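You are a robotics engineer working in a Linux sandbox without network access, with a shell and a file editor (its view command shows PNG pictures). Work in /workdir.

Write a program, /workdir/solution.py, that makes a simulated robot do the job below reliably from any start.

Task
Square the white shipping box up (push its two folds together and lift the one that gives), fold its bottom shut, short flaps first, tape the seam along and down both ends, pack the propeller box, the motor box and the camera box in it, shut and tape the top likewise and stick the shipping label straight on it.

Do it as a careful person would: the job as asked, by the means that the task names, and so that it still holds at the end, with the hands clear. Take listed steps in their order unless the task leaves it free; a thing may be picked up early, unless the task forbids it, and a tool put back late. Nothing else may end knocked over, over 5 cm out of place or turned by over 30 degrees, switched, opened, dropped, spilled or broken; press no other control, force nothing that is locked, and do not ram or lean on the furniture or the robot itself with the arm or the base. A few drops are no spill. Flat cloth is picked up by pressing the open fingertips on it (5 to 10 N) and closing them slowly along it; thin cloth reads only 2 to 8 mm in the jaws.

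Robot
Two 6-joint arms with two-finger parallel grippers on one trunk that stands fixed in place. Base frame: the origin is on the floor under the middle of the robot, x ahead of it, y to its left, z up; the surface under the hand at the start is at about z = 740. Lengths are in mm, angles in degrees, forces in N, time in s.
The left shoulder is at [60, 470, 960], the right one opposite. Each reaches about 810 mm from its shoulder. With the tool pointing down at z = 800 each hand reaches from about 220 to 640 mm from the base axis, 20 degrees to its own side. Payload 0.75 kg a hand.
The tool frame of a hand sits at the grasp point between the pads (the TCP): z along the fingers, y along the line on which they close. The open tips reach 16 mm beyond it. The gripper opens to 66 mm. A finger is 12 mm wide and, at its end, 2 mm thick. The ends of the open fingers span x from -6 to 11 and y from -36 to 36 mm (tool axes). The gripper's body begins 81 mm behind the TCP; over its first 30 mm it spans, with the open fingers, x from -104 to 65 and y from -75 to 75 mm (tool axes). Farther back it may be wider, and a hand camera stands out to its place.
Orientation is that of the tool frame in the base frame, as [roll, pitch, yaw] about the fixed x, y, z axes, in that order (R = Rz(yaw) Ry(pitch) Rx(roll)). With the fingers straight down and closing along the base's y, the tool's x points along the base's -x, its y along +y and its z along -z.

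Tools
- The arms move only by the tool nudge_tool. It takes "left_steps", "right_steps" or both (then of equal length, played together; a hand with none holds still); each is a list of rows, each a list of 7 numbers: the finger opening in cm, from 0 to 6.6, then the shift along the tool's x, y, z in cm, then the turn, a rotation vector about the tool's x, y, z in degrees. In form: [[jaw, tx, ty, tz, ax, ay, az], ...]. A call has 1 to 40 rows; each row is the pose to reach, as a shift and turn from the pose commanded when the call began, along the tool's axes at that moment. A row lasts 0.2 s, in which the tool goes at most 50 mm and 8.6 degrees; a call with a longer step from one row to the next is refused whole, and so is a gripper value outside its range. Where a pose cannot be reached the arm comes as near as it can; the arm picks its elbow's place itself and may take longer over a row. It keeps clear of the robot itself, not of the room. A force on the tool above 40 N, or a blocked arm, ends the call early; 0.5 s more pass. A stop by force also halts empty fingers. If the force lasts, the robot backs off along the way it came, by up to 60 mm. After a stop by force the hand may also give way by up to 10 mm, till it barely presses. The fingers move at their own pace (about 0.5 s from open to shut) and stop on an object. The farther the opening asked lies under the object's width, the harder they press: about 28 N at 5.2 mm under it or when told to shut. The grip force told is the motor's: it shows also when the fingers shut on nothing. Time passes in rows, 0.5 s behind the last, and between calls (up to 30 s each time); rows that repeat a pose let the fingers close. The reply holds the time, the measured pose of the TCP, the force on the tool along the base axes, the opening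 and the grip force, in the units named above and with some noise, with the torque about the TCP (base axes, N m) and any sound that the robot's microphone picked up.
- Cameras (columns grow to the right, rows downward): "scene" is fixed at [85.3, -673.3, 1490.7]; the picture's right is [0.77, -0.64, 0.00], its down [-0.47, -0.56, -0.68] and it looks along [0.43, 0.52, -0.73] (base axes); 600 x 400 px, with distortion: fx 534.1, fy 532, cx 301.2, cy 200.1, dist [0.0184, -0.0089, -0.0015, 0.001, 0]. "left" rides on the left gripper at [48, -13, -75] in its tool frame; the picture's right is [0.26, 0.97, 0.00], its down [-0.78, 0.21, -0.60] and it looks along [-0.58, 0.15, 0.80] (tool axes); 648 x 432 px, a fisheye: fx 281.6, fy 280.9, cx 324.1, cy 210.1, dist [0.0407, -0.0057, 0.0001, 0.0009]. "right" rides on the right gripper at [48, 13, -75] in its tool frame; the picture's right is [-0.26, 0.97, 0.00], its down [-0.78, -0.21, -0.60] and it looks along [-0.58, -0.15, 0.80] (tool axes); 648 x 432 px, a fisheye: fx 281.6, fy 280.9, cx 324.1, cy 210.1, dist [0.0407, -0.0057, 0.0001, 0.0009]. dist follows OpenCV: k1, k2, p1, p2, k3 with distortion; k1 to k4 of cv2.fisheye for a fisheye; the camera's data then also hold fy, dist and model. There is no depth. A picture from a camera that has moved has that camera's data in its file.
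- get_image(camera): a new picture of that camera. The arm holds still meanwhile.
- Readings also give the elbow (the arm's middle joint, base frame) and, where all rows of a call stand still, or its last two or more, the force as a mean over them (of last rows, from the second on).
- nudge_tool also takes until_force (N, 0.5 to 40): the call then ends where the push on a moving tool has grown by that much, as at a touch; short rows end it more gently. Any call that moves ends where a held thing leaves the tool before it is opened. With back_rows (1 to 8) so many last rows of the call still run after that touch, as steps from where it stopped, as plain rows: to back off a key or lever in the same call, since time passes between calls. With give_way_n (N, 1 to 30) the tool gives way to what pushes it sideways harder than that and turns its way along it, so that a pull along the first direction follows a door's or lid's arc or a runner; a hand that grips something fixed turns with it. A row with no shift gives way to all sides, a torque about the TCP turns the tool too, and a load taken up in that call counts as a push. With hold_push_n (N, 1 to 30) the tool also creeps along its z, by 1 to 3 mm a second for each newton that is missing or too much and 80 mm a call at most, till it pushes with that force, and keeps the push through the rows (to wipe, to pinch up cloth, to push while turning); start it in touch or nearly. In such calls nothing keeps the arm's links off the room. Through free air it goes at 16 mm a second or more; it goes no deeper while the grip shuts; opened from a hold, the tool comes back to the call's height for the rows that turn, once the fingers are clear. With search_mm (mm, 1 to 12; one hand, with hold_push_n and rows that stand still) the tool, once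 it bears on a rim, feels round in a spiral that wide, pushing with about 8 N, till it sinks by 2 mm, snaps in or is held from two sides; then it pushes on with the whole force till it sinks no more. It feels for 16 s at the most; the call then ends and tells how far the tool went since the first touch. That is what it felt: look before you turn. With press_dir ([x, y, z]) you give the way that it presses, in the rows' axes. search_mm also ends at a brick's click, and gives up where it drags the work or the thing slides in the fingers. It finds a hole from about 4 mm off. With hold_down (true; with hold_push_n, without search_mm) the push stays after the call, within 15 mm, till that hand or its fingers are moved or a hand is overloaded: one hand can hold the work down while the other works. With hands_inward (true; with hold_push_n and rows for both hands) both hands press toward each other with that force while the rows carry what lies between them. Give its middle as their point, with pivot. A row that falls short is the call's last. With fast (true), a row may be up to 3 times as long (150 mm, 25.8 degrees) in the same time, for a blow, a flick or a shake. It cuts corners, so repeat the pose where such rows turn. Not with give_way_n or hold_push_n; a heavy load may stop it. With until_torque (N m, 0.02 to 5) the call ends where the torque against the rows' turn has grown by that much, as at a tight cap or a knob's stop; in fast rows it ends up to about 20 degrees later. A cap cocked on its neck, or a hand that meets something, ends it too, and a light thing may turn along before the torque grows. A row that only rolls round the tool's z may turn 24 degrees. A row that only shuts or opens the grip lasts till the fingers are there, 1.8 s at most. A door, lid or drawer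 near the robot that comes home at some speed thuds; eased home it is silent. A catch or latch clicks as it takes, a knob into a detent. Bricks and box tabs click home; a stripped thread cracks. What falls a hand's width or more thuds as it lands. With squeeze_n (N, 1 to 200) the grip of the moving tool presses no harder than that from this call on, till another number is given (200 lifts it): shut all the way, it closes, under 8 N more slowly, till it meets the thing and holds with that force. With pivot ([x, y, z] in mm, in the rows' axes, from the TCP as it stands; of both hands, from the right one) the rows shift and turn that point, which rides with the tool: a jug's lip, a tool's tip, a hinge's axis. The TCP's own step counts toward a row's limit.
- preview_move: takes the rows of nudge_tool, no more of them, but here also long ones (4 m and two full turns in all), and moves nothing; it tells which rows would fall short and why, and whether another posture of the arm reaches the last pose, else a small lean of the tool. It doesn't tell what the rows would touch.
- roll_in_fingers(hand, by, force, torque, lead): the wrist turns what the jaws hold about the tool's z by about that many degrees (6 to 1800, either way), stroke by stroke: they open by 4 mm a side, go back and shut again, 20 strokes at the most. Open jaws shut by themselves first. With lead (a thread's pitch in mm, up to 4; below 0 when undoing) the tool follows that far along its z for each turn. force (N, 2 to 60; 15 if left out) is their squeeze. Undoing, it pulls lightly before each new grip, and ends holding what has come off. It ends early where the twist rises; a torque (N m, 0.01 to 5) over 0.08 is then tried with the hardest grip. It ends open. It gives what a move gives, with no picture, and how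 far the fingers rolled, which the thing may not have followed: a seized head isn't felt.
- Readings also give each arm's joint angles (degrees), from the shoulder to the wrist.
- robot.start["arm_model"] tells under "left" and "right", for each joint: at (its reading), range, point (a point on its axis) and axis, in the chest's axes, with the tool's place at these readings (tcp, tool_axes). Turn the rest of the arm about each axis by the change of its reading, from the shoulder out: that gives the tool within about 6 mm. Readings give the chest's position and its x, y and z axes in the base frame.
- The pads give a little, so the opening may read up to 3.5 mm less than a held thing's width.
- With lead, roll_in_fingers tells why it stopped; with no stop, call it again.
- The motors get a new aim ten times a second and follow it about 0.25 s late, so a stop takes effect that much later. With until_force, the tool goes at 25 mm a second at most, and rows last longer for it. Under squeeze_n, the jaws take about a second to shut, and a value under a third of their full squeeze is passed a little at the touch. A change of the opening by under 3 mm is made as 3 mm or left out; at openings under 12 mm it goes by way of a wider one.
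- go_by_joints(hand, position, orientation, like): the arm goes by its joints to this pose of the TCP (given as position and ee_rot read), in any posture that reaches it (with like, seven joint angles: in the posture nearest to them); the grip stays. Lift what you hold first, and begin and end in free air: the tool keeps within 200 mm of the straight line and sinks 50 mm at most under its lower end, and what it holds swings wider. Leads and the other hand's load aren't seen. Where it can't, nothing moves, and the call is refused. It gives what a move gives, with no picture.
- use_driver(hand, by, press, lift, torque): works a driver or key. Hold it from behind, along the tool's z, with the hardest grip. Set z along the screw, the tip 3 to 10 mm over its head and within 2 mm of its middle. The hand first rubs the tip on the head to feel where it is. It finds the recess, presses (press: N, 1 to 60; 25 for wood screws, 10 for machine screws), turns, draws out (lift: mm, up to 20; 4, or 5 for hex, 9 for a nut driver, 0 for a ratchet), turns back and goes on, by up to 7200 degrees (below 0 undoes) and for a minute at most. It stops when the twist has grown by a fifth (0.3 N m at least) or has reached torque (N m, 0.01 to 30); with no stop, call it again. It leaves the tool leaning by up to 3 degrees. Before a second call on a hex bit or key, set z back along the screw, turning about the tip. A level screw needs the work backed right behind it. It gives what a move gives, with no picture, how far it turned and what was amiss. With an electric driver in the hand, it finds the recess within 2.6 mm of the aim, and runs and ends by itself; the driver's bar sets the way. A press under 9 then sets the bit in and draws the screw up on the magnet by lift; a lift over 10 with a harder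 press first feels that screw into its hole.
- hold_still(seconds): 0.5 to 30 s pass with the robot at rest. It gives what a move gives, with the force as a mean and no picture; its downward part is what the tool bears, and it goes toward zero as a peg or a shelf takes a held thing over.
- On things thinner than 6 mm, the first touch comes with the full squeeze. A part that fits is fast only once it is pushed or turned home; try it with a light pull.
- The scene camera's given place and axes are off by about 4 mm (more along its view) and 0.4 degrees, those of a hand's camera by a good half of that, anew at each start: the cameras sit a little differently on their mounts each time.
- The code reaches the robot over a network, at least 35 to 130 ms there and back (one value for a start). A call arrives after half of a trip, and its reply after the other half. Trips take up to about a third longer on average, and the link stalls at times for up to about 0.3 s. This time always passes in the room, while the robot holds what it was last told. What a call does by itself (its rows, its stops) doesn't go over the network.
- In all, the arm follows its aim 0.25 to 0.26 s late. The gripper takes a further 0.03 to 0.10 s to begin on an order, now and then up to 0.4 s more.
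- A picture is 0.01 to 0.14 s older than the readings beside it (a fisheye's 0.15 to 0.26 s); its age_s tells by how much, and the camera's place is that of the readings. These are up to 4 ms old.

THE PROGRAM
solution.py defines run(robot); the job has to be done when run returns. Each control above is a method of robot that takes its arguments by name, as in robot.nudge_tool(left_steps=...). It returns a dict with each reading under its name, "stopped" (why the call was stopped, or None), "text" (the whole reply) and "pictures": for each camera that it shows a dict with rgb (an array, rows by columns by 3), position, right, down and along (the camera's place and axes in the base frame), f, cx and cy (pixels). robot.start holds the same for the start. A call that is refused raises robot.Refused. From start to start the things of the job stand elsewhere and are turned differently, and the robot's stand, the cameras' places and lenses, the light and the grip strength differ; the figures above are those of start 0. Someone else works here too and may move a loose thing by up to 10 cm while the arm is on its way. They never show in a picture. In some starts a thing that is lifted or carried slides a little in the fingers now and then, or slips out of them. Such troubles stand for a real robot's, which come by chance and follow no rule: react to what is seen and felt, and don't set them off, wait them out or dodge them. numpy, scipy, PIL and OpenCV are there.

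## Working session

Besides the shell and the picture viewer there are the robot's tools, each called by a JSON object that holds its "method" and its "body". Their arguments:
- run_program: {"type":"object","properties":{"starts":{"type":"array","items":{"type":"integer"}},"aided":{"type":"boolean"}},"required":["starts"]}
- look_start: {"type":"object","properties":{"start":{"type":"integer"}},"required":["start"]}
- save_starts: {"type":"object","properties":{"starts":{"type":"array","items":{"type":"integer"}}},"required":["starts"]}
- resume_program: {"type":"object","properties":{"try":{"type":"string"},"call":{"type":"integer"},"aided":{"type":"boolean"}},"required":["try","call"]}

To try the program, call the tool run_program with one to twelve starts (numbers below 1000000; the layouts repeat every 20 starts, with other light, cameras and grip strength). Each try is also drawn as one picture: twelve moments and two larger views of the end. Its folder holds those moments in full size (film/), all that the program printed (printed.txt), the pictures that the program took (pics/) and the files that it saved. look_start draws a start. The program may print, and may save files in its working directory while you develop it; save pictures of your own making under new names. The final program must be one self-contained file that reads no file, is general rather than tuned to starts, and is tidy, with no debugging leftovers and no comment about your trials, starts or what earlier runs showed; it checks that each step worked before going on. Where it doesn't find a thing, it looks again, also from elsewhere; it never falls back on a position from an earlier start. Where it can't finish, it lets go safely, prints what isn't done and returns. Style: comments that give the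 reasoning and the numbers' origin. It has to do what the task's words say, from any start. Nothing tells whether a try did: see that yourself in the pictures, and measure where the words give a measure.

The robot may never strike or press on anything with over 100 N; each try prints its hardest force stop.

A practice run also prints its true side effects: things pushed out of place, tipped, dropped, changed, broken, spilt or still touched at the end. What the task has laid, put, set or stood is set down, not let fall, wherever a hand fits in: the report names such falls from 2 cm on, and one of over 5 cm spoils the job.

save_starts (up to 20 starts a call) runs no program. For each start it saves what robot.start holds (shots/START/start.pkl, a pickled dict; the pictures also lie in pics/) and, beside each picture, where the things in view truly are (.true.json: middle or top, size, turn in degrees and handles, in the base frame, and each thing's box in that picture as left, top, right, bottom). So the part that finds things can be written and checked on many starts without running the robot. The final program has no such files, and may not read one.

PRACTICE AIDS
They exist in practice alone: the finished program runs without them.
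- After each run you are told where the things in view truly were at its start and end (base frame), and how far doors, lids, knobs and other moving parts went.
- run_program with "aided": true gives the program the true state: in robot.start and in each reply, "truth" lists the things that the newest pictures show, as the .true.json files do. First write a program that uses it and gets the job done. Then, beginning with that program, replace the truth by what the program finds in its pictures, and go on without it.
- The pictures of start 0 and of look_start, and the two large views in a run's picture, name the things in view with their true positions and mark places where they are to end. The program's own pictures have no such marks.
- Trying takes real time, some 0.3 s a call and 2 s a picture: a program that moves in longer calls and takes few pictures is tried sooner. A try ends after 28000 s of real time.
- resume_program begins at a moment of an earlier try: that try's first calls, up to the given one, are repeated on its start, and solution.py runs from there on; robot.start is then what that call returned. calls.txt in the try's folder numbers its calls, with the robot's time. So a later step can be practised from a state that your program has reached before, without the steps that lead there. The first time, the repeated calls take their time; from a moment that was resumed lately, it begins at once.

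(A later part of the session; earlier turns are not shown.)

```bash
cd /workdir && cat final/6acts.py
```

```text
# ---------------------------------------------------------------------------------------------------------------
# Actions. Each gives orders to `bot`, the real one or a rehearsal of it. Its last arguments are the ways in which
# it can be done. Without a target, one that moves the box is rehearsed no farther than its setting out.
# Side +1 is the left hand's, side -1 the right hand's.

# A hand that has nothing to do waits here, high and far out, with its camera toward the work.
REST = {"left": pose([250, 400, 1080], axes_zx(lean(-50, 25), -rz(-50) @ X)),
        "right": pose([270, -470, 1080], axes_zx(lean(50, 25), -rz(50) @ X))}


def both(function, *arguments):
    return {"left": function(1, *arguments), "right": function(-1, *arguments)}


def pick(bot, thing, hand, grasp):
    """Takes a thing from the table. `grasp` is the tool's pose in the thing's frame."""
    def above(height):
        return {hand: shifted(thing.frame() @ grasp, height * Z)}

    bot.jaws(**{hand: min(OPEN, thing.width + 18)})
    bot.travel(**{other(hand): REST[other(hand)]})
    bot.arrive(thing, **above(75))
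    for height in (45, 0):
        bot.move(**above(height), step=10)
        bot.settle(hand)
    lifted = above(80)
    bot.grip(**{hand: 0})
    bot.hold(hand, thing, grasp)
    bot.move(**lifted, step=12)


def put(bot, thing, hand, grasp, place):
    """Lays the thing down with its frame at `place`. For the last 8 mm the arm no longer bears its weight."""
    def above(height):
        return {hand: shifted(place @ grasp, height * Z)}

    grasp = bot.hold(hand, thing, grasp)
    bot.travel(**above(70))
    grasp = bot.hold(hand, thing, grasp)
    bot.move(**above(40), step=12)
    bot.settle(hand)
    bot.move(**above(8), step=10)
    bot.release(hand)
    bot.move(**above(0), step=3)
    bot.grip(**{hand: min(OPEN, thing.width + 18)})
    bot.move(**above(70), step=12)


def slide(bot, box, target, along, left_way, right_way):
    """Slides the flat box over the table between the fingertips, `along` its folds from their middle.

    The left hand, which has far to reach, leans with shut fingers; the right one's stand upright and keep the fold down.
    """
    def at_fold(side, ground, out, height):
        if side > 0:
            slant, azimuth = left_way
            return ground @ tip_at([along, LONG / 2 + 3 + out, height + 1.5], lean(azimuth, slant), -rz(azimuth + 90) @ X)
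        slant, facing = right_way
        point = [along, -LONG / 2 - SHORT * cos(box.corner) - out, SHORT * sin(max(box.corner - 4, 0)) + height]
        return ground @ tip_at(point, lean(90, slant), -facing * Y, 3.5 - 5.5 * facing)

    start, end = box.ground(), (target or box).ground()
    bot.jaws(left=0, right=OPEN)
    bot.arrive(box, **both(at_fold, start, 10, 50))
    bot.move(**both(at_fold, start, 10, 8), step=10)
    bot.settle(*HANDS, tolerance=1.5)
    bot.move(**both(lambda side: [at_fold(side, start, out, -0.5) for out in (10, 0)]), step=3)
    way = [blend(start, end, s) for s in (0, 0, *np.linspace(0, 1, 7))]
    bot.move(**both(lambda side: [at_fold(side, ground, 0, -0.5) for ground in way]), step=8, turn=2,
             push=both(lambda side: -6 * side * way[5][:3, 1] - Z))
    for ground in way[4::2]:
        bot.sweep(moved(ground @ inv(start), box.balls()))
    bot.move(**both(lambda side: [at_fold(side, end, 8, height) for height in (2, 20)]), step=5)
    bot.move(**both(at_fold, end, 10, 60))


def open_up(bot, box):
    """Pushes the folds together and lifts the right one, which gives, along its arc till the box is square.

    A push above or below a fold's crease keeps the box shut. So each fingertip, 11 mm wide, is pressed on the table and
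    leans till its leading corner is at the crease, 3 and 7 mm up. As the left wall rises, the left hand leans out of its way.
    """
    ground = box.ground()

    def left(corner, out=0, height=-1):
        slant = np.interp(corner, [20, 80], [17, 52])
        return ground @ tip_at([0, LONG / 2 + 11 * cos(slant) + 3 * sin(corner) + out, height], lean(-90, slant), Y, 9)

    def right(corner, out=0, height=-1):
        radius, slant = np.interp(corner, [0, 30, 60], [SHORT, SHORT - 2, SHORT - 10]), np.interp(corner, [10, 40], [37, 28])
        y = -LONG / 2 - radius * cos(corner) - CARD * sin(corner) - out
        return ground @ tip_at([0, y, height + 11 * sin(slant) + radius * sin(corner)], lean(90, slant), -Y, -2)

    def swing(first, last, **how):
        corners = np.linspace(first, last, int((last - first) / 4) + 2)
        bot.move(left=[left(corner) for corner in corners], right=[right(corner) for corner in corners], **how)

    def pushing(force, *down):
        return both(lambda side: -force * side * ground[:3, 1] - down[side < 0] * Z)

    bot.jaws(left=OPEN, right=OPEN)
    bot.arrive(box, left=left(0, 13, 45), right=right(0, 13, 45))
    bot.move(left=left(0, 12, 6), right=right(0, 12, 6), step=10)
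    bot.settle(*HANDS, tolerance=1.5)
    bot.move(left=[left(0, 9), left(0)], right=[right(0, 9), right(0)], step=3, push=pushing(0, 5, 3))
    bot.move(left=[left(0)] * 3, right=[right(0)] * 3, push=pushing(21, 5, 3))
    swing(0, 10, push=pushing(21, 5, 0))
    swing(10, 26, push=pushing(12, 3, 0))
    swing(26, 92, wait=10)
    for corner in (10, 50, 92):
        bot.sweep(box.at(corner=corner).balls())
    bot.move(right=[right(corner) for corner in range(88, 20, -4)] + [right(24, 25), right(24, 25, 60)])
    bot.move(left=left(92, 10, 60), step=12)


def stand_up(bot, box, target, facing):
    """Scoops up the upper bottom flap, pinches it, and turns the box bottom up in the air; dragged, it would fall flat."""
    rise, half = CARD + SHORT * sin(box.corner), LONG_HINGE + FLAP
    far_edge = box.ground() @ pose([half, -SHORT / 2 * cos(box.corner), 0])

    def at_flap(edge, tipped, slant, opening):
        """The lower pad, 28 mm from its end, is at the flap's edge while the box is tipped about `edge`."""
        R = axes_zx(lean(0, slant), -facing * Y)
        return edge @ pose(ry(tipped) @ [-2 * half, 0, rise + 2 * (opening == 0)] - R @ [3.5, facing * opening / 2, -12], R)

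    scoop = at_flap(far_edge, 0, 45, OPEN)
    bot.jaws(right=OPEN)
    bot.travel(left=REST["left"])
    bot.arrive(box, right=shifted(scoop, far_edge[:3, :3] @ [-40, 0, 24]))
    bot.settle("right", tolerance=2)
    bot.move(right=[shifted(scoop, far_edge[:3, :3] @ [-8, 0, -8])] + [at_flap(far_edge, a, 45 + a / 3, OPEN) for a in range(0, 26, 3)], step=6)
    bot.jaws(right=0)
    bot.move(right=at_flap(far_edge, 32, 58, 0), wait=3)
    end = target.ground() @ pose([-CARD - SHORT / 2 * sin(box.corner), 0, 0]) if target else far_edge
    way = [(shifted(blend(far_edge, end, s), 25 * Z), 32 + 58 * s) for s in np.linspace(0, bool(target), 8)]
    bot.move(right=[at_flap(edge, a, 90 - a, 0) for edge, a in way], step=10)
    for edge, a in way[::2]:
        bot.sweep(moved(edge @ pose(R=ry(a)) @ inv(far_edge), box.balls()))
    if target:
        down = shifted(at_flap(end, 90, 0, 0), -Z)
        bot.move(right=down, step=5)
        bot.grip(right=40)
        bot.move(right=shifted(down, 60 * Z))


def carry(bot, box, target, bend, slants):
    """Carries the box by its upright short flaps. By turning them it bends the corners to `bend` on the way, if given."""
    def at_flap(side, rim, corner, lift):
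        R = rz(corner - 90)
        return rim @ pose(side * (LONG / 2 * Y + R @ (CARD / 2 * Y)) + (45 + lift) * Z, R @ axes_zx(lean(0, slants[side < 0]), -X))

    start, end = box.rim(), (target or box).rim()
    way = [(blend(start, end, s), box.corner) for s in np.linspace(0, 1, 7)]
    if bend:
        way += [(end, corner) for corner in (*np.linspace(box.corner, bend, 14), *[bend] * 4, *np.linspace(bend, target.corner, 8))]
    bot.jaws(left=40, right=40)
    bot.arrive(box, **both(at_flap, *way[0], 62))
    bot.settle(*HANDS, tolerance=2)
    bot.move(**both(at_flap, *way[0], 0), step=12)
    bot.grip(left=0, right=0)
    bot.move(**both(at_flap, *way[0], 12), step=6)
    bot.move(**both(lambda side: [at_flap(side, rim, corner, 12) for rim, corner in way]), step=20)
    for rim, corner in way[3::3]:
        bot.sweep(box.at(*rim[:2, 3], heading(rim[:, 0]), corner).balls())
    bot.move(**both(at_flap, *way[-1], -1), step=4)
    bot.grip(left=36, right=36)
    bot.move(**both(at_flap, *way[-1], 62), step=15)


def crease(bot, box, opening, slants):
    """Folds the short flaps in and pinches each against its wall. Bent that far, they spring back to about level."""
    rim = box.rim()

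    def astride(side, inward, height):
        """The inner fingertip's place, from the flap's hinge, while the jaws are open."""
        point = [20, side * (LONG / 2 - inward + OPEN / 2), SHORT_HINGE - LONG_HINGE + height]
        return rim @ tip_at(point, lean(0, slants[side < 0]), -X)

    def arc(side):
        return [astride(side, 52 * sin(a) - np.interp(a, [0, 60, 90], [20, 8, 6]), 52 * cos(a) + CARD * sin(a)) for a in np.arange(0, 91, 7.5)]

    inward = (OPEN + opening) / 2 - CARD
    bot.jaws(left=OPEN, right=OPEN)
    bot.arrive(box, **both(astride, -32, 100))
    bot.settle(*HANDS, tolerance=2)
    bot.move(**both(astride, -32, 55))
    bot.move(**both(arc))
    bot.move(**both(astride, inward, -38), step=8)
    bot.grip(left=opening, right=opening)
    bot.move(**both(astride, inward, -38), wait=4)
    bot.grip(left=OPEN, right=OPEN)
    bot.move(**both(astride, inward, 100), step=15)


def fold(bot, box, swings):
    """Folds both long flaps down at once, so that the pushes cancel. They spring back half way."""
    rim = box.rim()

    def on_flap(side, a, out=0):
        off = np.interp(a, [-35, 0, 60, 90], [11, 8, 6, CARD]) + out
        point = [side * (SHORT / 2 - 60 * sin(a) + off * cos(a)), 0, 60 * cos(a) + off * sin(a)]
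        azimuth = 90 + 90 * side + swings[side < 0]
        return rim @ tip_at(point, lean(azimuth, np.interp(a, [-35, 0, 90], [52, 42, 52])), -rz(azimuth) @ X, 0)

    def against(side, a):
        return rim[:3, :3] @ vec(-side * cos(a), 0, -sin(a)) * np.interp(a, [-30, 0, 30, 90], [0, 4, 7, 9])

    first = min(0, *box.flaps.value[2:])
    bot.jaws(left=0, right=0)
    bot.arrive(box, **both(on_flap, first, 24))
    bot.settle(*HANDS, tolerance=2)
    bot.move(**both(on_flap, first, 3))
    for last in (20, 55, 92):
        bot.move(**both(lambda side: [on_flap(side, a) for a in np.linspace(first, last, 7)]), push=both(against, last), wait=3)
        first = last
    bot.move(**both(lambda side: [on_flap(side, a) for a in range(90, 19, -10)] + [on_flap(side, 20, 20)]))


# The jaws hold the handle next to the roll, near the gun's centre of weight. To reach both ends of the box they have
# to lean toward its head; the plain grasp serves only to move the gun about.
GUN_GRASP, PLAIN_GUN_GRASP = pose([-44, -17, 4], axes_zx(lean(0, 35), X)), pose([-40, -17, 4], axes_zx(-Z, -X))


def tape(bot, box, gun, steepest, swing):
    """Rolls the tape up one end, along the seam and down the other end, while the left hand keeps the flaps shut.

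    Tape sticks where the roller presses with some 6 N. The gun is always drawn, never pushed, or it would jam.
    """
    rim = box.rim()

    def roller(y, z, pitch):
        """At pitch 0 the handle points up; with more it leans the way that the gun goes."""
        return rim @ pose([0, y, z], np.column_stack([-Z, -Y, -X]) @ rz(pitch)) @ pose(-gun.tip) @ grasp

    def roller_at():
        return apply(inv(rim) @ bot.pose("right") @ inv(grasp), gun.tip)

    def roll(rows):
        for y, z, pitch, push_y, push_z, step in rows:
            bot.move(right=roller(y, z, pitch), push={"right": rim[:3, :3] @ [0, push_y, push_z]}, step=step, turn=3, wait=int(push_y == 7))

    def on_seam(height):
        return rim @ tip_at([0, 85, height], lean(-90, 38), Y, -2)

    def beside_seam(height):
        return rim @ tip_at([62, 10, height], lean(180 + swing, 48), rz(swing) @ X, -2)

    def checked_grasp():
        held = bot.hold("right", gun, GUN_GRASP)
        if (np.array(gap(held, GUN_GRASP)) > [10, 7]).any():
            raise Hindered("the tape gun has slid in the fingers")
        return held

    grasp = checked_grasp()
    bot.jaws(left=62)
    bot.arrive(box, left=on_seam(85))
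    bot.move(left=on_seam(62))
    bot.settle("left")
    bot.move(left=on_seam(25), step=8, push={"left": -14 * Z})
    bot.jaws(left=40)
    bot.move(left=on_seam(CARD), step=5, push={"left": -20 * Z})
    bot.travel(right=roller(-150, -42, -10))
    grasp = bot.hold("right", gun, grasp)
    bot.move(right=roller(-150, -42, -10))
    bot.settle("right")
    # The roller's axis (y, z), the gun's pitch, the push (y, z) and the length of a row. The end walls are at 113.5.
    roll([(-133, -42, -10, 0, 0, 5), (-121, -42, -10, 7, 0, 4), (-120, 0, -5, 7, 3, 5), (-120, 16, 8, 5, 0, 4),
          (-110, 16, 15, 2, -2, 4), (-105, 12, 17, 3, -7, 4), (-62, 12, 20, 3, -7, 5)])
    # The tape now holds the flaps, and the left hand clears the seam. It goes on holding the box down.
    bot.move(left=on_seam(30), step=8)
    bot.jaws(left=30)
    bot.move(left=beside_seam(40))
    bot.move(left=beside_seam(CARD), step=8, push={"left": -20 * Z})
    # The gun rocks in the jaws by 4 degrees either way. So the roller rides 5 mm higher on the lid than is read, and
    # once it has dropped over the far edge, which is felt for, it hangs 10 mm lower and farther out.
    roll([(85, 11, 25, 3, -8, 6), (104, 8, steepest, 2, -8, 6)])
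    level = roller_at()[2]
    for y in range(108, 144, 4):
        roll([(y, 8, steepest, 0, -8, 2)])
        if roller_at()[2] < level - 5:
            break
    roll([(130, -1, steepest, 0, 0, 3), (121, -2, steepest, -7, 0, 3), (115, -48, steepest, -8, -3, 3)])
    # Drawn away from the box, the tape tightens over the blade and is cut.
    roll([(132, -48, steepest, 0, 0, 5), (130, -20, steepest, 0, 0, 3), (134, 30, 45, 0, 0, 5), (134, 110, 25, 0, 0, 8)])
    bot.move(left=beside_seam(40), step=12)


def clasp(frame, half, roll, tilt, swing, slant, out=0):
    """Both hands on opposite walls. The left one's open fingers roll the box, the right one's shut fingers are its pivot."""
    left = tip_at([half + out + 5.5 * abs(sin(tilt)), 0, 0], [-cos(tilt), 0, -sin(tilt)], [-sin(tilt), 0, cos(tilt)])
    return {"left": frame @ pose(R=rx(roll)) @ left, "right": frame @ tip_at([-half - out - 3, 0, 0], lean(swing, slant), -Z)}


def squeezed(bot, clasps, force, **how):
    """Moves through the clasps while the hands press toward each other."""
    across = unit(apply(clasps[-1]["left"], [3.5, 0, 16]) - apply(clasps[-1]["right"], [3.5, 0, 16]))
    bot.move(**{h: [poses[h] for poses in clasps] for h in HANDS}, push=both(lambda side: -side * force * across), **how)


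def take_between(bot, box, *hold):
    bot.jaws(left=OPEN, right=0)
    bot.arrive(box, **clasp(*hold, 25))
    bot.settle(*HANDS)
    bot.move(**clasp(*hold), step=5)
    squeezed(bot, [clasp(*hold)] * 3, 15)


def set_down(bot, frame, *hold):
    lowered = clasp(shifted(frame, -3 * Z), *hold)
    squeezed(bot, [lowered], 15, step=4)
    squeezed(bot, [lowered] * 3, 0)
    bot.move(**clasp(frame, *hold, 25), step=6)


# Here the box turns clear of the table and of the robot's plate, and both arms reach it with level hands.
TURNING_PLACE = pose([315, 15, 995], rz(48))


def flip(bot, box, target, tilt, swing):
    """Turns the box over between the hands, which hold the long walls 86 mm from the shut bottom."""
    half, start = SHORT / 2 + CARD, box.rim() @ pose(-82 * Z)

    def way(frame, roll, tilt, shares):
        """From the table straight up, then over to the turning place."""
        frames = [shifted(blend(frame, TURNING_PLACE, s * s), (s - s * s) * (TURNING_PLACE - frame)[2, 3] * Z) for s in shares]
        for T in frames[::2]:
            bot.sweep(moved(T @ pose(R=rx(roll)) @ inv(start), box.balls()))
        return [clasp(T, half, roll, tilt * (1 - s * s), swing + (-30 - swing) * s, 45 + 15 * s) for T, s in zip(frames, shares)]

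    take_between(bot, box, start, half, 0, tilt, swing, 45)
    squeezed(bot, way(start, 0, tilt, np.linspace(0.1, 1, 7)), 15, step=10, turn=4)
    if target:
        end = target.ground() @ pose(86 * Z)
        squeezed(bot, [clasp(TURNING_PLACE, half, -roll, 0, -30, 60) for roll in range(6, 181, 6)], 15)
        squeezed(bot, way(end, -180, -35, np.linspace(1, 0.12, 7)), 15, step=15, turn=4)
        set_down(bot, end, half, -180, -35, swing, 45)


def shove(bot, box, target, turn, tilt, swing):
    """Carries the box between the hands, by its long walls or (turn 90) by its ends, once its flaps give no hold."""
    # Flared flaps would be in the way of hands at the long walls.
    turn = 90 if box.flaps.value.min() < -10 else turn
    start, end = (b.rim() @ pose(-28 * Z, rz(turn)) for b in (box, target or box))
    hold = (LONG / 2 if turn else SHORT / 2) + CARD, 0, tilt, swing, 45
    take_between(bot, box, start, *hold)
    way = [shifted(blend(start, end, s), 9 * Z) for s in np.linspace(0, 1, 7)]
    squeezed(bot, [clasp(way[0], *hold)], 15, step=5)
    squeezed(bot, [clasp(T, *hold) for T in way], 15, step=15)
    for T in way[2::2]:
        bot.sweep(moved(T @ inv(start), box.balls()))
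    set_down(bot, end, *hold)


def flare(bot, box, slants):
    """Bends the long top flaps outward, where they stay at some 30 degrees: between upright ones no hand fits in."""
    rim = box.rim()

    def astride(side, x, height):
        return rim @ tip_at([side * (x + OPEN / 2), 0, height + 2], lean(-90 * side, slants[side < 0]), side * Y)

    def swing(first, last, force):
        angles = np.linspace(first, last, 6)
        bot.move(**both(lambda side: [astride(side, SHORT / 2 + 55 * sin(a), 55 * cos(a)) for a in angles]),
                 push=both(lambda side: rim[:3, :3] @ vec(side * cos(last), 0, -sin(last)) * force), wait=2)

    bot.jaws(left=OPEN, right=OPEN)
    bot.arrive(box, **both(astride, 60, 98))
    bot.settle(*HANDS, tolerance=2)
    bot.move(**both(astride, 60, 55), step=12)
    bot.move(**both(astride, 72, 55), step=6)
    swing(0, 34, 8)
    swing(34, 68, 8)
    bot.sweep(box.at(flaps=[0, 0, -70, -70]).balls())
    swing(68, 15, 0)
    bot.move(**both(astride, 85, 98))


def ware_grasp(ware, turn, slant=22, off=None):
    """From above, across the ware's width; as given, it is the grasp for packing."""
    point = [ware.slot[4] if off is None else off, 0, ware.size[2] / 2 - 3]
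    return pose(R=rz(turn)) @ pose(point, axes_zx(lean(0, slant), -X))


def stow(bot, box, ware):
    """Sets the ware in the left hand down in its slot."""
    x, y, turn, roll, _ = ware.slot

    def above(height):
        # High up the left arm does not reach the far end, so the ware goes there as it sinks.
        place = [x, np.interp(height, [120, 180], [y, 24]), 2 * CARD + ware.size[2] / 2 + height]
        return box.ground() @ pose(place, rx(-roll) @ rz(turn - 90 * round(heading(grasp[:, 2]) / 90))) @ grasp

    grasp = bot.hold("left", ware, ware_grasp(ware, 0))
    bot.arrive(box, left=above(180))
    grasp = bot.hold("left", ware, grasp)
    bot.move(left=[above(180), above(120), above(100)], step=12)
    bot.settle("left")
    bot.move(left=above(3 + ware.width / 2 * sin(roll)), step=8)
    bot.release("left")
    bot.grip(left=ware.width + 10)
    bot.move(left=[above(120), above(180)], step=15)


def label_grasp(skew, bend):
    """The fingertips are 14 mm in from the free end. They point `skew` off the label's length and `bend` down against it."""
    R = ry(bend) @ rz(skew) @ axes_zx(X, -Y)
    return pose(vec(-43, -0.3 * skew, 0) - R @ [3.5, 0, 16], R)


def peel(bot, label, skew):
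    """Pinches the label's free end and peels it off upward. It then hangs 15 degrees below the fingers' line."""
    def at_label(back, *shift):
        return label.frame() @ shifted(label_grasp(skew, 18), shift) @ pose(-back * Z)

    bot.jaws(left=24)
    bot.travel(right=REST["right"])
    bot.arrive(label, left=at_label(35, 0, 0, 0))
    for back in (25, 0):
        bot.move(left=at_label(back, 0, 0, 0), step=5)
        bot.settle("left")
    bot.grip(left=0)
    bot.move(left=[at_label(0, x, 0, z) for x, z in ((0, 12), (3, 30), (10, 55), (20, 85), (20, 130))], step=4)
    bot.hold("left", label, label_grasp(skew, -15))


LABEL_X = 32.0    # on the lid's half at +x; its edge stays 8 mm from the lid's


def stick(bot, box, label, skew, swing):
    """Sets the label's far end on the lid and lowers the rest about it; the right hand holds it down and rubs it on."""
    lid = box.rim() @ pose([LABEL_X, 0, 5.5], rz(-90))

    def lowered(angle, dip, back=0, up=0):
        """The label's line slopes by `angle` down to its far end, the fingers' line by `dip`."""
        root = pose(vec(57 - 100 * cos(angle) - back, 0, 100 * sin(angle) + up), ry(dip + 15))
        return lid @ root @ pose([43, 0, 0]) @ grasp

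    def pressing(x, height):
        return lid @ tip_at([x, 0, height], lean(180 + swing, 25), rz(swing) @ X)

    def press(x):
        bot.move(right=pressing(x, 15), step=10)
        bot.move(right=pressing(x, -1), step=4, push={"right": -8 * Z})

    grasp = bot.hold("left", label, label_grasp(skew, -15))
    bot.jaws(right=50)
    bot.arrive(box, left=lowered(36, 20, up=40), right=pressing(95, 50))
    for angle in (36, 30, 22, 14, 7, 2):
        bot.move(left=lowered(angle, np.interp(angle, [2, 36], [31, 20])), step=4)
        bot.settle("left")
    bot.release("left")
    press(20)
    bot.jaws(left=12)
    bot.move(left=[lowered(2, 31, 3, 3.5)] * 4 + [lowered(2, 31, 52, 4.5)], step=3)
    bot.move(left=lowered(2, 31, 77, 57))
    for last, x in zip((20, 48, -10, -30), (48, -10, -30, -50)):
        bot.move(right=pressing(last, 15), step=6)
        press(x)
    bot.move(right=[pressing(-50, 15), pressing(0, 70)], step=10)
```

```bash
cd /workdir && ls runs/081*/ runs/081*/film | head -60; tail -40 runs/081*/out.txt | cut -c1-220 | sed -E 's/ +/ /g'
```

```text
runs/081_start23/:
calls.txt
cams.pkl
film
film.png
out.txt
pics
printed.txt
solution.py
state507.pkl
state529.pkl
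state555.pkl
state589.pkl
state619.pkl
state649.pkl

runs/081_start23/film:
00_960s.png
01_991s.png
02_1006s.png
03_1052s.png
04_1104s.png
05_1138s.png
06_1186s.png
07_1201s.png
08_1279s.png
09_1330s.png
10_1401s.png
11_1423s.png
STEP 507 fold the top's long flaps t=0 cpu=0
 507 fold shippi room 38 ((35, 35),)
 call 518 STOP stopped in row 8 (right hand): the force on the tool passed its limit at 40 N (the readings are from []
 529 look on bottom [ 369.6 -104.5 57.5 89.8] fl [86. 86. 49. 46.] met 0.77 | off [-1.9 2. 0.2] yaw 147.0 tilt 90 BB=90 BT=47 BW=90 FB=90 FT=47 LB=90 LT=87 LW=90 RT=87 RW=90
STEP 529 tape the top t=991 cpu=1
 529 pick tape g room 21 ()
 540 tape shippi room -5 (55, 0)
PRINT While trying to tape the top: no room to tape the shipping box.
 540 put tape g room 29 ()
 555 look on bottom [ 369.7 -104.4 57.4 89.8] fl [86. 86. 49. 46.] met 0.77 | off [-1.8 2.1 0.2] yaw 147.0 tilt 90 BT=47 BW=90 FB=90 FT=47 LB=90 LT=87 LW=90 RT=87 RW=90
STEP 555 tape the top t=1037 cpu=2
 555 pick tape g room 24 ()
 571 tape shippi room -4 (55, 0)
PRINT While trying to tape the top: no room to tape the shipping box.
 571 put tape g room 30 ()
 589 look on bottom [ 369.7 -104.4 57.5 89.8] fl [86. 86. 49. 46.] met 0.79 | off [-1.8 2. 0.2] yaw 147.0 tilt 90 BT=47 BW=90 FB=90 FT=47 LT=87 LW=90 RT=87 RW=90
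STEP 589 tape the top t=1089 cpu=3
 589 pick tape g room 27 ()
 600 tape shippi room -6 (55, 0)
PRINT While trying to tape the top: no room to tape the shipping box.
 600 put tape g room 34 ()
 619 look on bottom [ 369.5 -104.5 57.4 89.9] fl [87. 86. 49. 46.] met 0.79 | off [-1.9 1.8 0.2] yaw 147.0 tilt 90 BT=47 BW=90 FB=90 FT=47 LT=87 LW=90 RT=87 RW=90
STEP 619 tape the top t=1138 cpu=4
 619 pick tape g room 31 ()
 633 tape shippi room -6 (55, 0)
PRINT While trying to tape the top: no room to tape the shipping box.
 633 put tape g room 36 ()
 649 look on bottom [ 369.7 -104.5 57.5 89.8] fl [87. 87. 49. 45.] met 0.78 | off [-1.8 1.8 0.2] yaw 147.0 tilt 90 BT=47 BW=90 FB=90 FT=47 LT=87 LW=90 RT=87 RW=90
STEP 649 tape the top t=1186 cpu=5
 649 pick tape g room 33 ()
 660 tape shippi room -4 (55, 0)
 heard 676:rip 677:rip 680:rip 681:rip 685:rip, rip, rip, rip 686:rip 687:rip 694:rip 695:rip, rip, snap, rip 699:snap
 700 put tape g room 36 ()
 call 703 STOP stopped in row 14 (right hand): the held thing left the tool; the commanded pose is now the measured []
PRINT While trying to tape the top: the tape gun has left the fingers.
 712 look on bottom [ 370. -105.1 57.5 90.1] fl [90. 90. 91. 90.] met 0.75 | off [-1.1 2.2 0.2] yaw 147.0 tilt 90 BT=90 BW=90 FT=90 LB=90 LT=90 LW=90 RT=90 RW=90
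PRINT Giving up: cannot find the tape gun. Not done: tape the top; stick the label on; put the tape gun back.
END 764 t=1423 cpu=8
```

View /workdir/runs/081_start23/film.png

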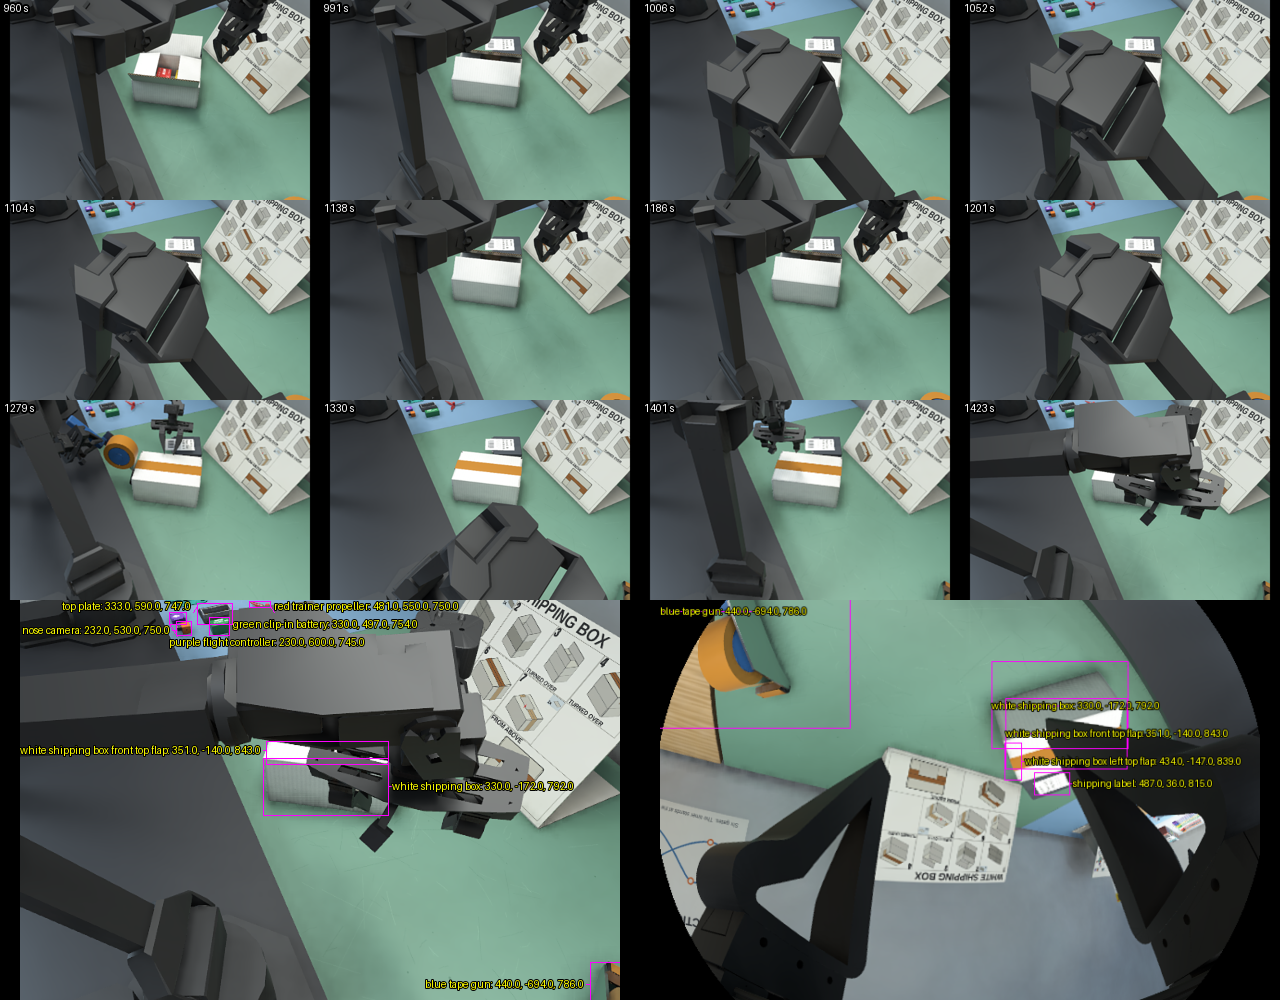

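```bash
cd /workdir && cat final/7look.py final/3plan.py
```

```text
# ---------------------------------------------------------------------------------------------------------------
# Looking

# Joint angles from which the hand cameras see the whole mat. They are spread over the postures that the job needs,
# so that each joint's zero error shows, and they keep 100 mm above the table.
SURVEY = {
    "left": [(-16, 21, 112, -89, 81, -38), (-21, 12, 104, -67, 60, -105), (-54, 38, 56, -2, 91, -95), (-67, 38, 65, 17, 87, 7),
             (-39, 43, 50, -41, 91, 40), (-84, 55, 46, 63, 96, 125), (-90, 25, 86, 65, 40, 146), (-91, 8, 116, 69, 64, 90),
             (-54, -6, 131, -18, 19, 87)],
    "right": [(-24, -22, 135, 34, 90, -54), (-23, -17, 144, 62, 49, 104), (-5, 16, 114, 60, 84, 70), (60, 48, 41, 5, 80, 136),
              (61, 10, 109, -10, 34, 12), (68, -26, 152, -66, 36, -10), (45, 34, 74, -9, 111, -49), (70, 50, 52, -45, 113, -135),
              (97, 22, 104, -67, 78, -118)]}
OVERVIEW = {"left": [pose([300, 300, 1040], ry(200)), pose([370, 130, 1050], ry(180))],
            "right": [pose([360, -500, 1040], ry(195)), pose([370, -200, 1060], ry(180))]}
# Until they are found: where things may lie on the table, and where the leaflet may stand at the nearest.
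UNSEEN_THINGS = [block([500, 0, 780], [700, 1600, 100]), block([547, -150, 871], [10, 1260, 282], ry(20)), block([800, -150, 870], [410, 1260, 280])]
# A thing counts as seen if the pictures have edges along this share of its outline; chance gives less than half of it.
SEEN = 0.4


class Looker(Mover):
    """Adds the cameras, and with them the knowledge of where the things are."""

    def __init__(self, robot):
        super().__init__(robot)
        self.mounts = {h: inv(arm.told) @ told_pose(robot.start["pictures"][h]) for h, arm in self.arms.items()}
        # How far each camera sits off its given place.
        self.seats = {"scene": Unknown([4, 4, 6, 0.4, 0.4, 0.4]), **{h: Unknown([2, 2, 3.5, 0.25, 0.25, 0.25]) for h in HANDS}}
        self.wares = [Ware("propeller box", (140, 44, 30), YELLOW, (0, -40, 180, 10, 38)),
                      Ware("motor box", (52, 52, 40), RED, (41, 24, 0, 3, 0)),
                      Ware("camera box", (70, 48, 34), BLUE, (-32, 24, 180, 3, 8))]
        self.box, self.gun, self.label = Box(), Gun("tape gun"), Label("label")
        self.feeder, self.leaflet = Feeder("label feeder"), Leaflet("leaflet")
        self.mat = None

    def shoot(self, camera):
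        picture = self.robot.get_image(camera=camera)["pictures"][camera]
        T, seat, arm = told_pose(picture), self.seats[camera], self.arms.get(camera)
        if arm:
            q = arm.q = ik(camera, T @ inv(self.mounts[camera]))
        # The other arm cannot hide what a hand holds from that hand's camera.
        balls = np.vstack([true_balls(a, a.q, a.opening) for a in ([arm] if arm and arm.held else self.arms.values())])
        if arm:
            return Shot(picture, lambda: arm.pose_at(q) @ self.mounts[camera] @ nudged(seat.value), [arm.errors, seat], balls)
        return Shot(picture, lambda: T @ nudged(seat.value), [seat], balls)

    def others(self, thing):
        return [t for t in self.things if t is not thing]

    def tour(self):
        """Pictures of the whole mat, from all those survey postures that are free."""
        shots = []
        self.travel(**REST)
        for h in HANDS:
            for T in OVERVIEW[h] + [fk(h, q) for q in SURVEY[h]]:
                if not self.things or self.rehearse(self.space(), 20, lambda bot: bot.travel(**{h: T})).room > 20:
                    self.travel(**{h: T})
                    shots.append(self.shoot(h))
            self.travel(**{h: REST[h]})
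        return shots + [self.shoot("scene")]

    def survey(self):
        """Finds all things, and from them the errors of the arms and the cameras."""
        self.fixed, shots = UNSEEN_THINGS, []
        errors = [arm.errors for arm in self.arms.values()] + list(self.seats.values())
        things = [*self.wares, self.box, self.gun, self.label]
        for _ in range(2):
            shots += self.tour()
            rough_fit(shots, self.wares, errors)
            for thing in [*things, self.leaflet]:
                seek(shots, thing)
            fit(shots, things, [self.leaflet], errors)
            missing = [thing.name for thing in things if thing.met < SEEN]
            if not missing:
                break
        else:
            raise GiveUp("cannot find the " + ", ".join(missing))
        fit(shots, [self.leaflet], things, reaches=WIDE)
        self.feeder.where.expect(self.label.where.value)
        self.things = [*things, self.feeder, self.leaflet]
        cells = np.stack(np.meshgrid(np.arange(100, 900, 10), np.arange(-800, 520, 10), TABLE), axis=3)[:, :, 0]
        kinds = np.array([shot.kind_at(shot.pixels(cells.reshape(-1, 3)).reshape(*cells.shape[:2], 2)) for shot in shots])
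        green = (kinds == MAT).sum(axis=0) > 1 + 0.5 * (kinds != UNSEEN).sum(axis=0)
        green = cv2.morphologyEx(green.astype(np.uint8), cv2.MORPH_OPEN, np.ones((4, 4), np.uint8))
        self.mat = cv2.convexHull(cells[green > 0][:, :2].astype(np.float32))
        # Other work, all of it low, lies a hand's width beyond both ends of the mat.
        self.fixed = [block([500, y, TABLE], [1000, 1000, 80]) for y in (self.mat[:, 0, 1].min() - 570, self.mat[:, 0, 1].max() + 570)]

    def inside_mat(self, points):
        """How far inside the mat's edge the outermost point is. The mat ends where the table does."""
        return min(cv2.pointPolygonTest(self.mat, (float(p[0]), float(p[1])), True) for p in points)

    def viewpoint(self, hand, target, azimuth):
        """A free pose from which the hand's camera looks past the fingers at the target, about toward `azimuth`."""
        space = self.space()
        for elevation, distance, swing, up in itertools.product((48, 60, 75), (430, 370, 310), (0, -20, 20, -45, 45), (1, -1)):
            sight = lean(azimuth + swing, 90 - elevation)
            T = pose(target - distance * sight, axes_zx(sight, np.cross(up * Z, sight)) @ rx(-7)) @ inv(self.mounts[hand])
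            if self.rehearse(space, 25, lambda bot: bot.travel(**{hand: T})).room > 25:
                return T
        return REST[hand]

    def views(self, targets, azimuths=(-60, 105)):
        """Pictures from all cameras; each hand looks at its target."""
        self.jaws(**{h: OPEN for h, arm in self.arms.items() if not arm.held})
        self.travel(**{h: self.viewpoint(h, *aim) for h, *aim in zip(HANDS, targets, azimuths)})
        return [self.shoot(camera) for camera in self.seats]

    def look(self, thing, *guesses):
        """Looks at a thing from both sides and takes the state that fits best. Gives the pictures.

        The guesses are copies of the thing. If none fits, they are sought all over the mat, at last from many more places.
        """
        guesses = guesses or [thing.at()]
        thing.become(guesses[0])
        shots = self.views([thing.frame()[:3, 3]] * 2)
        for effort in range(3):
            shots += self.tour() if effort == 2 else []
            for guess in guesses:
                if effort:
                    seek(shots, guess)
                fit(shots, [guess], self.others(thing), reaches=WIDE)
            best = max(guesses, key=lambda guess: guess.met)
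            if best.met > SEEN:
                thing.become(best)
                return shots
        raise GiveUp(f"cannot find the {thing.name}")

    def arrive(self, thing, **poses):
        """Travels up to a thing and checks that it is still there. A small thing's place is measured anew from close by."""
        self.travel(**poses)
        shots = [self.shoot(camera) for camera in (*poses, "scene")]
        guess = thing.at()
        fit(shots if thing is self.box else shots[:1], [guess], self.others(thing))
        far, turned = gap(guess.frame(), thing.frame())
        if thing is self.box:
            # Either sign alone misleads: the hands hide much of the outline, and card in the shade looks as green as the mat.
            if (guess.met < 0.25 or far > 8 or turned > 4) and share(shots, thing.inner_points(), MAT) > 0.04:
                raise Hindered("the shipping box has been moved")
        elif guess.met < SEEN or far > 15:
            raise Hindered(f"the {thing.name} has been moved")
        else:
            thing.become(guess)

    def hold(self, hand, thing, grasp):
        """Checks that the hand holds the thing, and gives the grasp as the hand's camera shows it."""
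        arm = self.arms[hand]
        if arm.opening < thing.width - 8:
            raise Hindered(f"the {thing.name} is not in the fingers")
        if not thing.holder:
            thing.taken_by(arm, inv(grasp))
        shot = self.shoot(hand)
        for droop in (0, -12, 12, -24, 24):
            thing.slip.expect([0, 0, 0, 0, droop, 0])
            fit([shot], [thing], reaches=WIDE)
            if thing.met > 0.5:
                break
        thing.taken_by(arm, nudged(thing.slip.value * (thing.met > 0.5)) @ thing.in_hand)
        return inv(thing.in_hand)


# ---------------------------------------------------------------------------------------------------------------
# Keeping clear. Things are blocks, the arms and what they hold are balls (x, y, z, radius).


def block(centre, size, R=None):
    return pose(centre, R), np.asarray(size, float) / 2


def moved(T, balls):
    return np.column_stack([apply(T, balls[:, :3]), balls[:, 3]])


def fill(blocks):
    """Balls that fill the blocks."""
    balls = []
    for T, half in blocks:
        r = half.min()
        spots = [np.linspace(r - h, h - r, int(np.ceil((h - r) / max(r, 19))) + 1) for h in half]
        balls += [[*apply(T, p), 1.15 * r] for p in itertools.product(*spots)]
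    return np.array(balls)


class Space:
    def __init__(self, blocks):
        back = np.array([inv(T)[:3] for T, _ in blocks])
        self.axes, self.origins = back[:, :, :3].reshape(-1, 3), back[:, :, 3].reshape(-1, 1)
        self.halves = np.array([half for _, half in blocks]).reshape(-1, 1)

    def gap(self, balls):
        """Least distance of the balls from the blocks; below zero where they overlap."""
        out = (np.abs(self.axes @ balls[:, :3].T + self.origins) - self.halves).reshape(-1, 3, len(balls))
        distance = np.sqrt((np.maximum(out, 0) ** 2).sum(axis=1)) + np.minimum(out.max(axis=1), 0)
        return (distance - balls[:, 3]).min()


# The robot's plate, which overhangs the table, and the mast on it; and the feet of the arms.
BODY = Space([block([-115, 0, 783], [600, 1400, 100]), block([-260, 0, 1300], [150, 200, 1000])])
FEET = Space([block(SHOULDER[h] - 50 * Z, [150, 150, 200]) for h in HANDS])
# In tool axes: the jaws' rail, their motor, the camera, the counterweight on the other side, the wrist; one finger.
HAND_BALLS = np.array([(0, y, -89, 24) for y in range(-56, 57, 28)] + [
    (-13, 0, -122, 35), (55, 13, -82, 18), (55, -13, -82, 18), (-50, 0, -120, 25), (-97, -22, -118, 30),
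    (-97, 22, -118, 30), (-5, 0, -165, 38), (0, 0, -205, 38)], float)
FINGER_BALLS = np.array([(3, 2, 11, 5), (2, 5, -2, 9), (1, 9, -22, 16), (0, 13, -48, 25)], float)
LINK_RADIUS, LINK_BALLS, REACH = 36.0, 11, 603.0


def arm_balls(hand, q, opening, load=None):
    """Balls on upper arm and forearm, then on the hand's body, then on the fingers and on the load (in tool axes)."""
    T, points, _ = chain(hand, q)
    along = np.linspace(0, 1, 7)[:, None]
    links = np.vstack([points[1] + along[2:] * (points[2] - points[1]), points[2] + along[1:] * (points[3] - points[2])])
    finger = FINGER_BALLS + [0, opening / 2, 0, 0]
    local = np.vstack([HAND_BALLS, finger, finger * [1, -1, 1, 1]] + ([] if load is None else [load]))
    return np.vstack([np.column_stack([links, np.full(LINK_BALLS, LINK_RADIUS)]), moved(T, local)])


def true_balls(arm, q, opening, load=None):
    return moved(arm.foot(), arm_balls(arm.hand, q + arm.errors.value[:6], opening, load))


def apart(ours, theirs):
    return (np.linalg.norm(ours[:, None, :3] - theirs[:, :3], axis=2) - ours[:, 3:] - theirs[:, 3]).min()


def body_gap(arm, q, opening, balls):
    """The robot keeps clear of its body by its readings, so that has to hold both as read and in truth."""
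    true = min(BODY.gap(balls), FEET.gap(balls[LINK_BALLS:]))
    return min(true, BODY.gap(arm_balls(arm.hand, q, opening))) if true < 50 else true


class Cramped(Exception):
    """A rehearsed action has too little room."""


class Rehearsal:
    """Takes the same orders as the real bot but moves nothing: it finds the least room (mm) that an action would have."""

    def __init__(self, arms, space, need):
        self.arms, self.space, self.need, self.room = arms, space, need, np.inf
        self.jaw, self.load = {h: OPEN for h in HANDS}, {h: None for h in HANDS}
        self.at, self.q, self.balls, self.swept = {}, {}, {}, []

    def limit(self, room):
        self.room = min(self.room, room)
        if self.room <= self.need:
            raise Cramped

    def travel(self, **poses):
        for h, T in poses.items():
            arm = self.arms[h]
            q = arm.joints_at(T)
            stretch = REACH - np.linalg.norm(T[:3, 3] - HAND * T[:3, 2] - SHOULDER[h])
            # A degree of a joint's range counts as 3 mm; the elbow's lower end is taken care of by the stretch.
            self.limit(min(stretch, 3 * (Q_MAX - q).min(), 3 * np.delete(q - Q_MIN, 2).min()))
            balls = true_balls(arm, q, self.jaw[h], self.load[h])
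            body = balls[:LINK_BALLS + len(HAND_BALLS)]
            # The balls stand out beyond the parts by some 5 mm, and fingers and load may well touch the table.
            self.limit(5 + min(self.space.gap(balls), body_gap(arm, q, self.jaw[h], balls), (body[:, 2] - body[:, 3]).min() - TABLE + 10))
            self.at[h], self.q[h], self.balls[h] = T, q, balls
            self.swept.append(balls)
        if len(self.balls) == 2:
            self.limit(10 + apart(*self.balls.values()))

    def arrive(self, thing, **poses):
        self.travel(**poses)

    def pose(self, hand):
        return self.at[hand]

    def move(self, step=None, turn=None, push=None, wait=None, **poses):
        paths = as_lists(poses)
        if self.at.keys() >= paths.keys():
            paths = subdivide(self.at, paths, 50, 25)
        count = len(next(iter(paths.values())))
        for k in range(count):
            now, before = {h: path[k] for h, path in paths.items()}, dict(self.q)
            if k == count - 1 or any(h not in self.at or max(np.array(gap(self.at[h], T)) / [25, 15]) > 1 for h, T in now.items()):
                self.travel(**now)
                # A wrist that whirls round passes its singularity or the end of its range.
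                self.limit(min(90 - np.abs(self.q[h] - before.get(h, self.q[h])).max() for h in now))

    def jaws(self, **openings):
        self.jaw.update(openings)

    grip = jaws

    def hold(self, hand, thing, grasp):
        grasp = inv(thing.in_hand) if thing.holder else grasp
        self.load[hand] = moved(inv(grasp), thing.own_balls)
        return grasp

    def release(self, hand):
        self.load[hand] = None

    def sweep(self, balls):
        """Takes in the room that the moving box needs. Flat, it passes under the robot's plate."""
        self.limit(min(self.space.gap(balls), BODY.gap(np.vstack([balls[balls[:, 2] > TABLE + 25], [500, 0, 0, 0]]))))
        self.swept.append(balls + [0, 0, 0, 8])

    def settle(self, *hands, tolerance=None):
        pass


class Mover(Bot):
    """Adds free travel that keeps clear of the things, of the robot's body and of the other arm."""

    def __init__(self, robot):
        super().__init__(robot)
        self.things, self.fixed = [], []
        self.chance = np.random.default_rng(0)

    def space(self, without=(), also=()):
        things = [thing for thing in self.things if thing not in without and not thing.holder]
        return Space(self.fixed + [b for thing in [*things, *also] for b in thing.blocks()])

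    def pose(self, hand):
        return self.arms[hand].pose

    def load(self, hand):
        held = self.arms[hand].held
        return moved(held.in_hand, held.own_balls) if held else None

    def balls(self, hand):
        arm = self.arms[hand]
        return true_balls(arm, arm.q, arm.opening, self.load(hand))

    def release(self, hand):
        self.arms[hand].held.set_free()

    def sweep(self, balls):
        """Only a rehearsal needs to know."""

    def rehearse(self, space, need, action, *arguments):
        """Rehearses an action, and breaks off where it has no more room than `need`."""
        rehearsal = Rehearsal(self.arms, space, need)
        try:
            action(rehearsal, *arguments)
        except Cramped:
            pass
        return rehearsal

    def route(self, hand, goal, margin=22.0):
        """Waypoints in joint space. Near its ends a route need be no clearer than the ends are."""
        arm, space, load = self.arms[hand], self.space(), self.load(hand)
        start, opening, theirs = arm.q, arm.opening, self.balls(other(hand))
        weights = vec(1, 1, 0.8, 0.35, 0.4, 0.25)

        def length(dq):
            return np.abs(dq * weights).sum(axis=-1)

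        def gaps(q):
            balls = true_balls(arm, q, opening, load)
            return vec(space.gap(balls), (balls[:, 2] - balls[:, 3]).min() - TABLE, body_gap(arm, q, opening, balls), apart(balls, theirs) - 12)

        ends = [(q, gaps(q) - 1.5) for q in (start, goal)]

        def free(a, b):
            n = int(length(b - a) / 2) + 1
            for k in sorted(range(1, n + 1), key=lambda k: k * 0.618 % 1):
                q = a + (b - a) * k / n
                if (gaps(q) < np.minimum(margin, np.min([there + 1.2 * length(q - end) for end, there in ends], axis=0))).any():
                    return False
            return True

        if free(start, goal):
            return [start, goal]
        # Two trees grow toward each other from both ends (RRT-Connect); then the path is cut short.
        low = np.maximum(np.minimum(start, goal) - vec(30, 45, 45, 40, 40, 25), Q_MIN)
        high = np.minimum(np.maximum(start, goal) + vec(30, 15, 45, 40, 40, 25), Q_MAX)
        trees = [[[start]], [[goal]]]
        for count in range(3000):
            grow, meet = trees[count % 2], trees[1 - count % 2]
            sample = self.chance.uniform(low, high)
            near = grow[length(np.array([branch[-1] for branch in grow]) - sample).argmin()]
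            new = near[-1] + min(1, self.chance.uniform(3, 40) / length(near[-1] - sample)) * (sample - near[-1])
            if not free(near[-1], new):
                continue
            grow.append(near + [new])
            mate = meet[length(np.array([branch[-1] for branch in meet]) - new).argmin()]
            if free(new, mate[-1]):
                path = (grow[-1] + mate[::-1])[::-1 if count % 2 else 1]
                for _ in range(30):
                    i, j = sorted(self.chance.choice(len(path) - 1, 2, replace=False))
                    a, b = (path[k] + self.chance.uniform() * (path[k + 1] - path[k]) for k in (i, j))
                    if free(a, b):
                        path = path[:i + 1] + [a, b] + path[j + 1:]
                return path
        raise Hindered(f"no free way for the {hand} arm")

    def travel(self, **poses):
        """Takes the hands to these poses, first the one that the other would not stand in the way of.

        Jaws that are to close do so beforehand, those that are to open afterwards.
        """
        openings = {h: self.arms[h].jaw for h in poses}
        self.grip(**{h: min(opening, self.arms[h].jaw_sent) for h, opening in openings.items()})
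        goals = {h: self.arms[h].joints_at(T) for h, T in poses.items()}
        order = sorted(poses, key=lambda h: -apart(true_balls(self.arms[h], goals[h], OPEN, self.load(h)), self.balls(other(h))))
        for h in order:
            arm, path = self.arms[h], self.route(h, goals[h])
            fine = [a + (b - a) * s for a, b in zip(path, path[1:]) for s in np.linspace(0, 1, int(2 * np.abs(b - a).max()) + 2)[1:]]
            step, turn = (25, 5) if arm.held else (40, 7.5)
            rows = [arm.q]
            for q, after in zip(fine, fine[1:]):
                far, turned = gap(fk(h, rows[-1]), fk(h, after))
                if far > step or turned > turn or np.abs(after - rows[-1]).max() > 9:
                    rows.append(q)
            arm.trim = np.zeros(6)
            self.follow({h: rows[1:] + [goals[h]]})
        self.grip(**openings)
```

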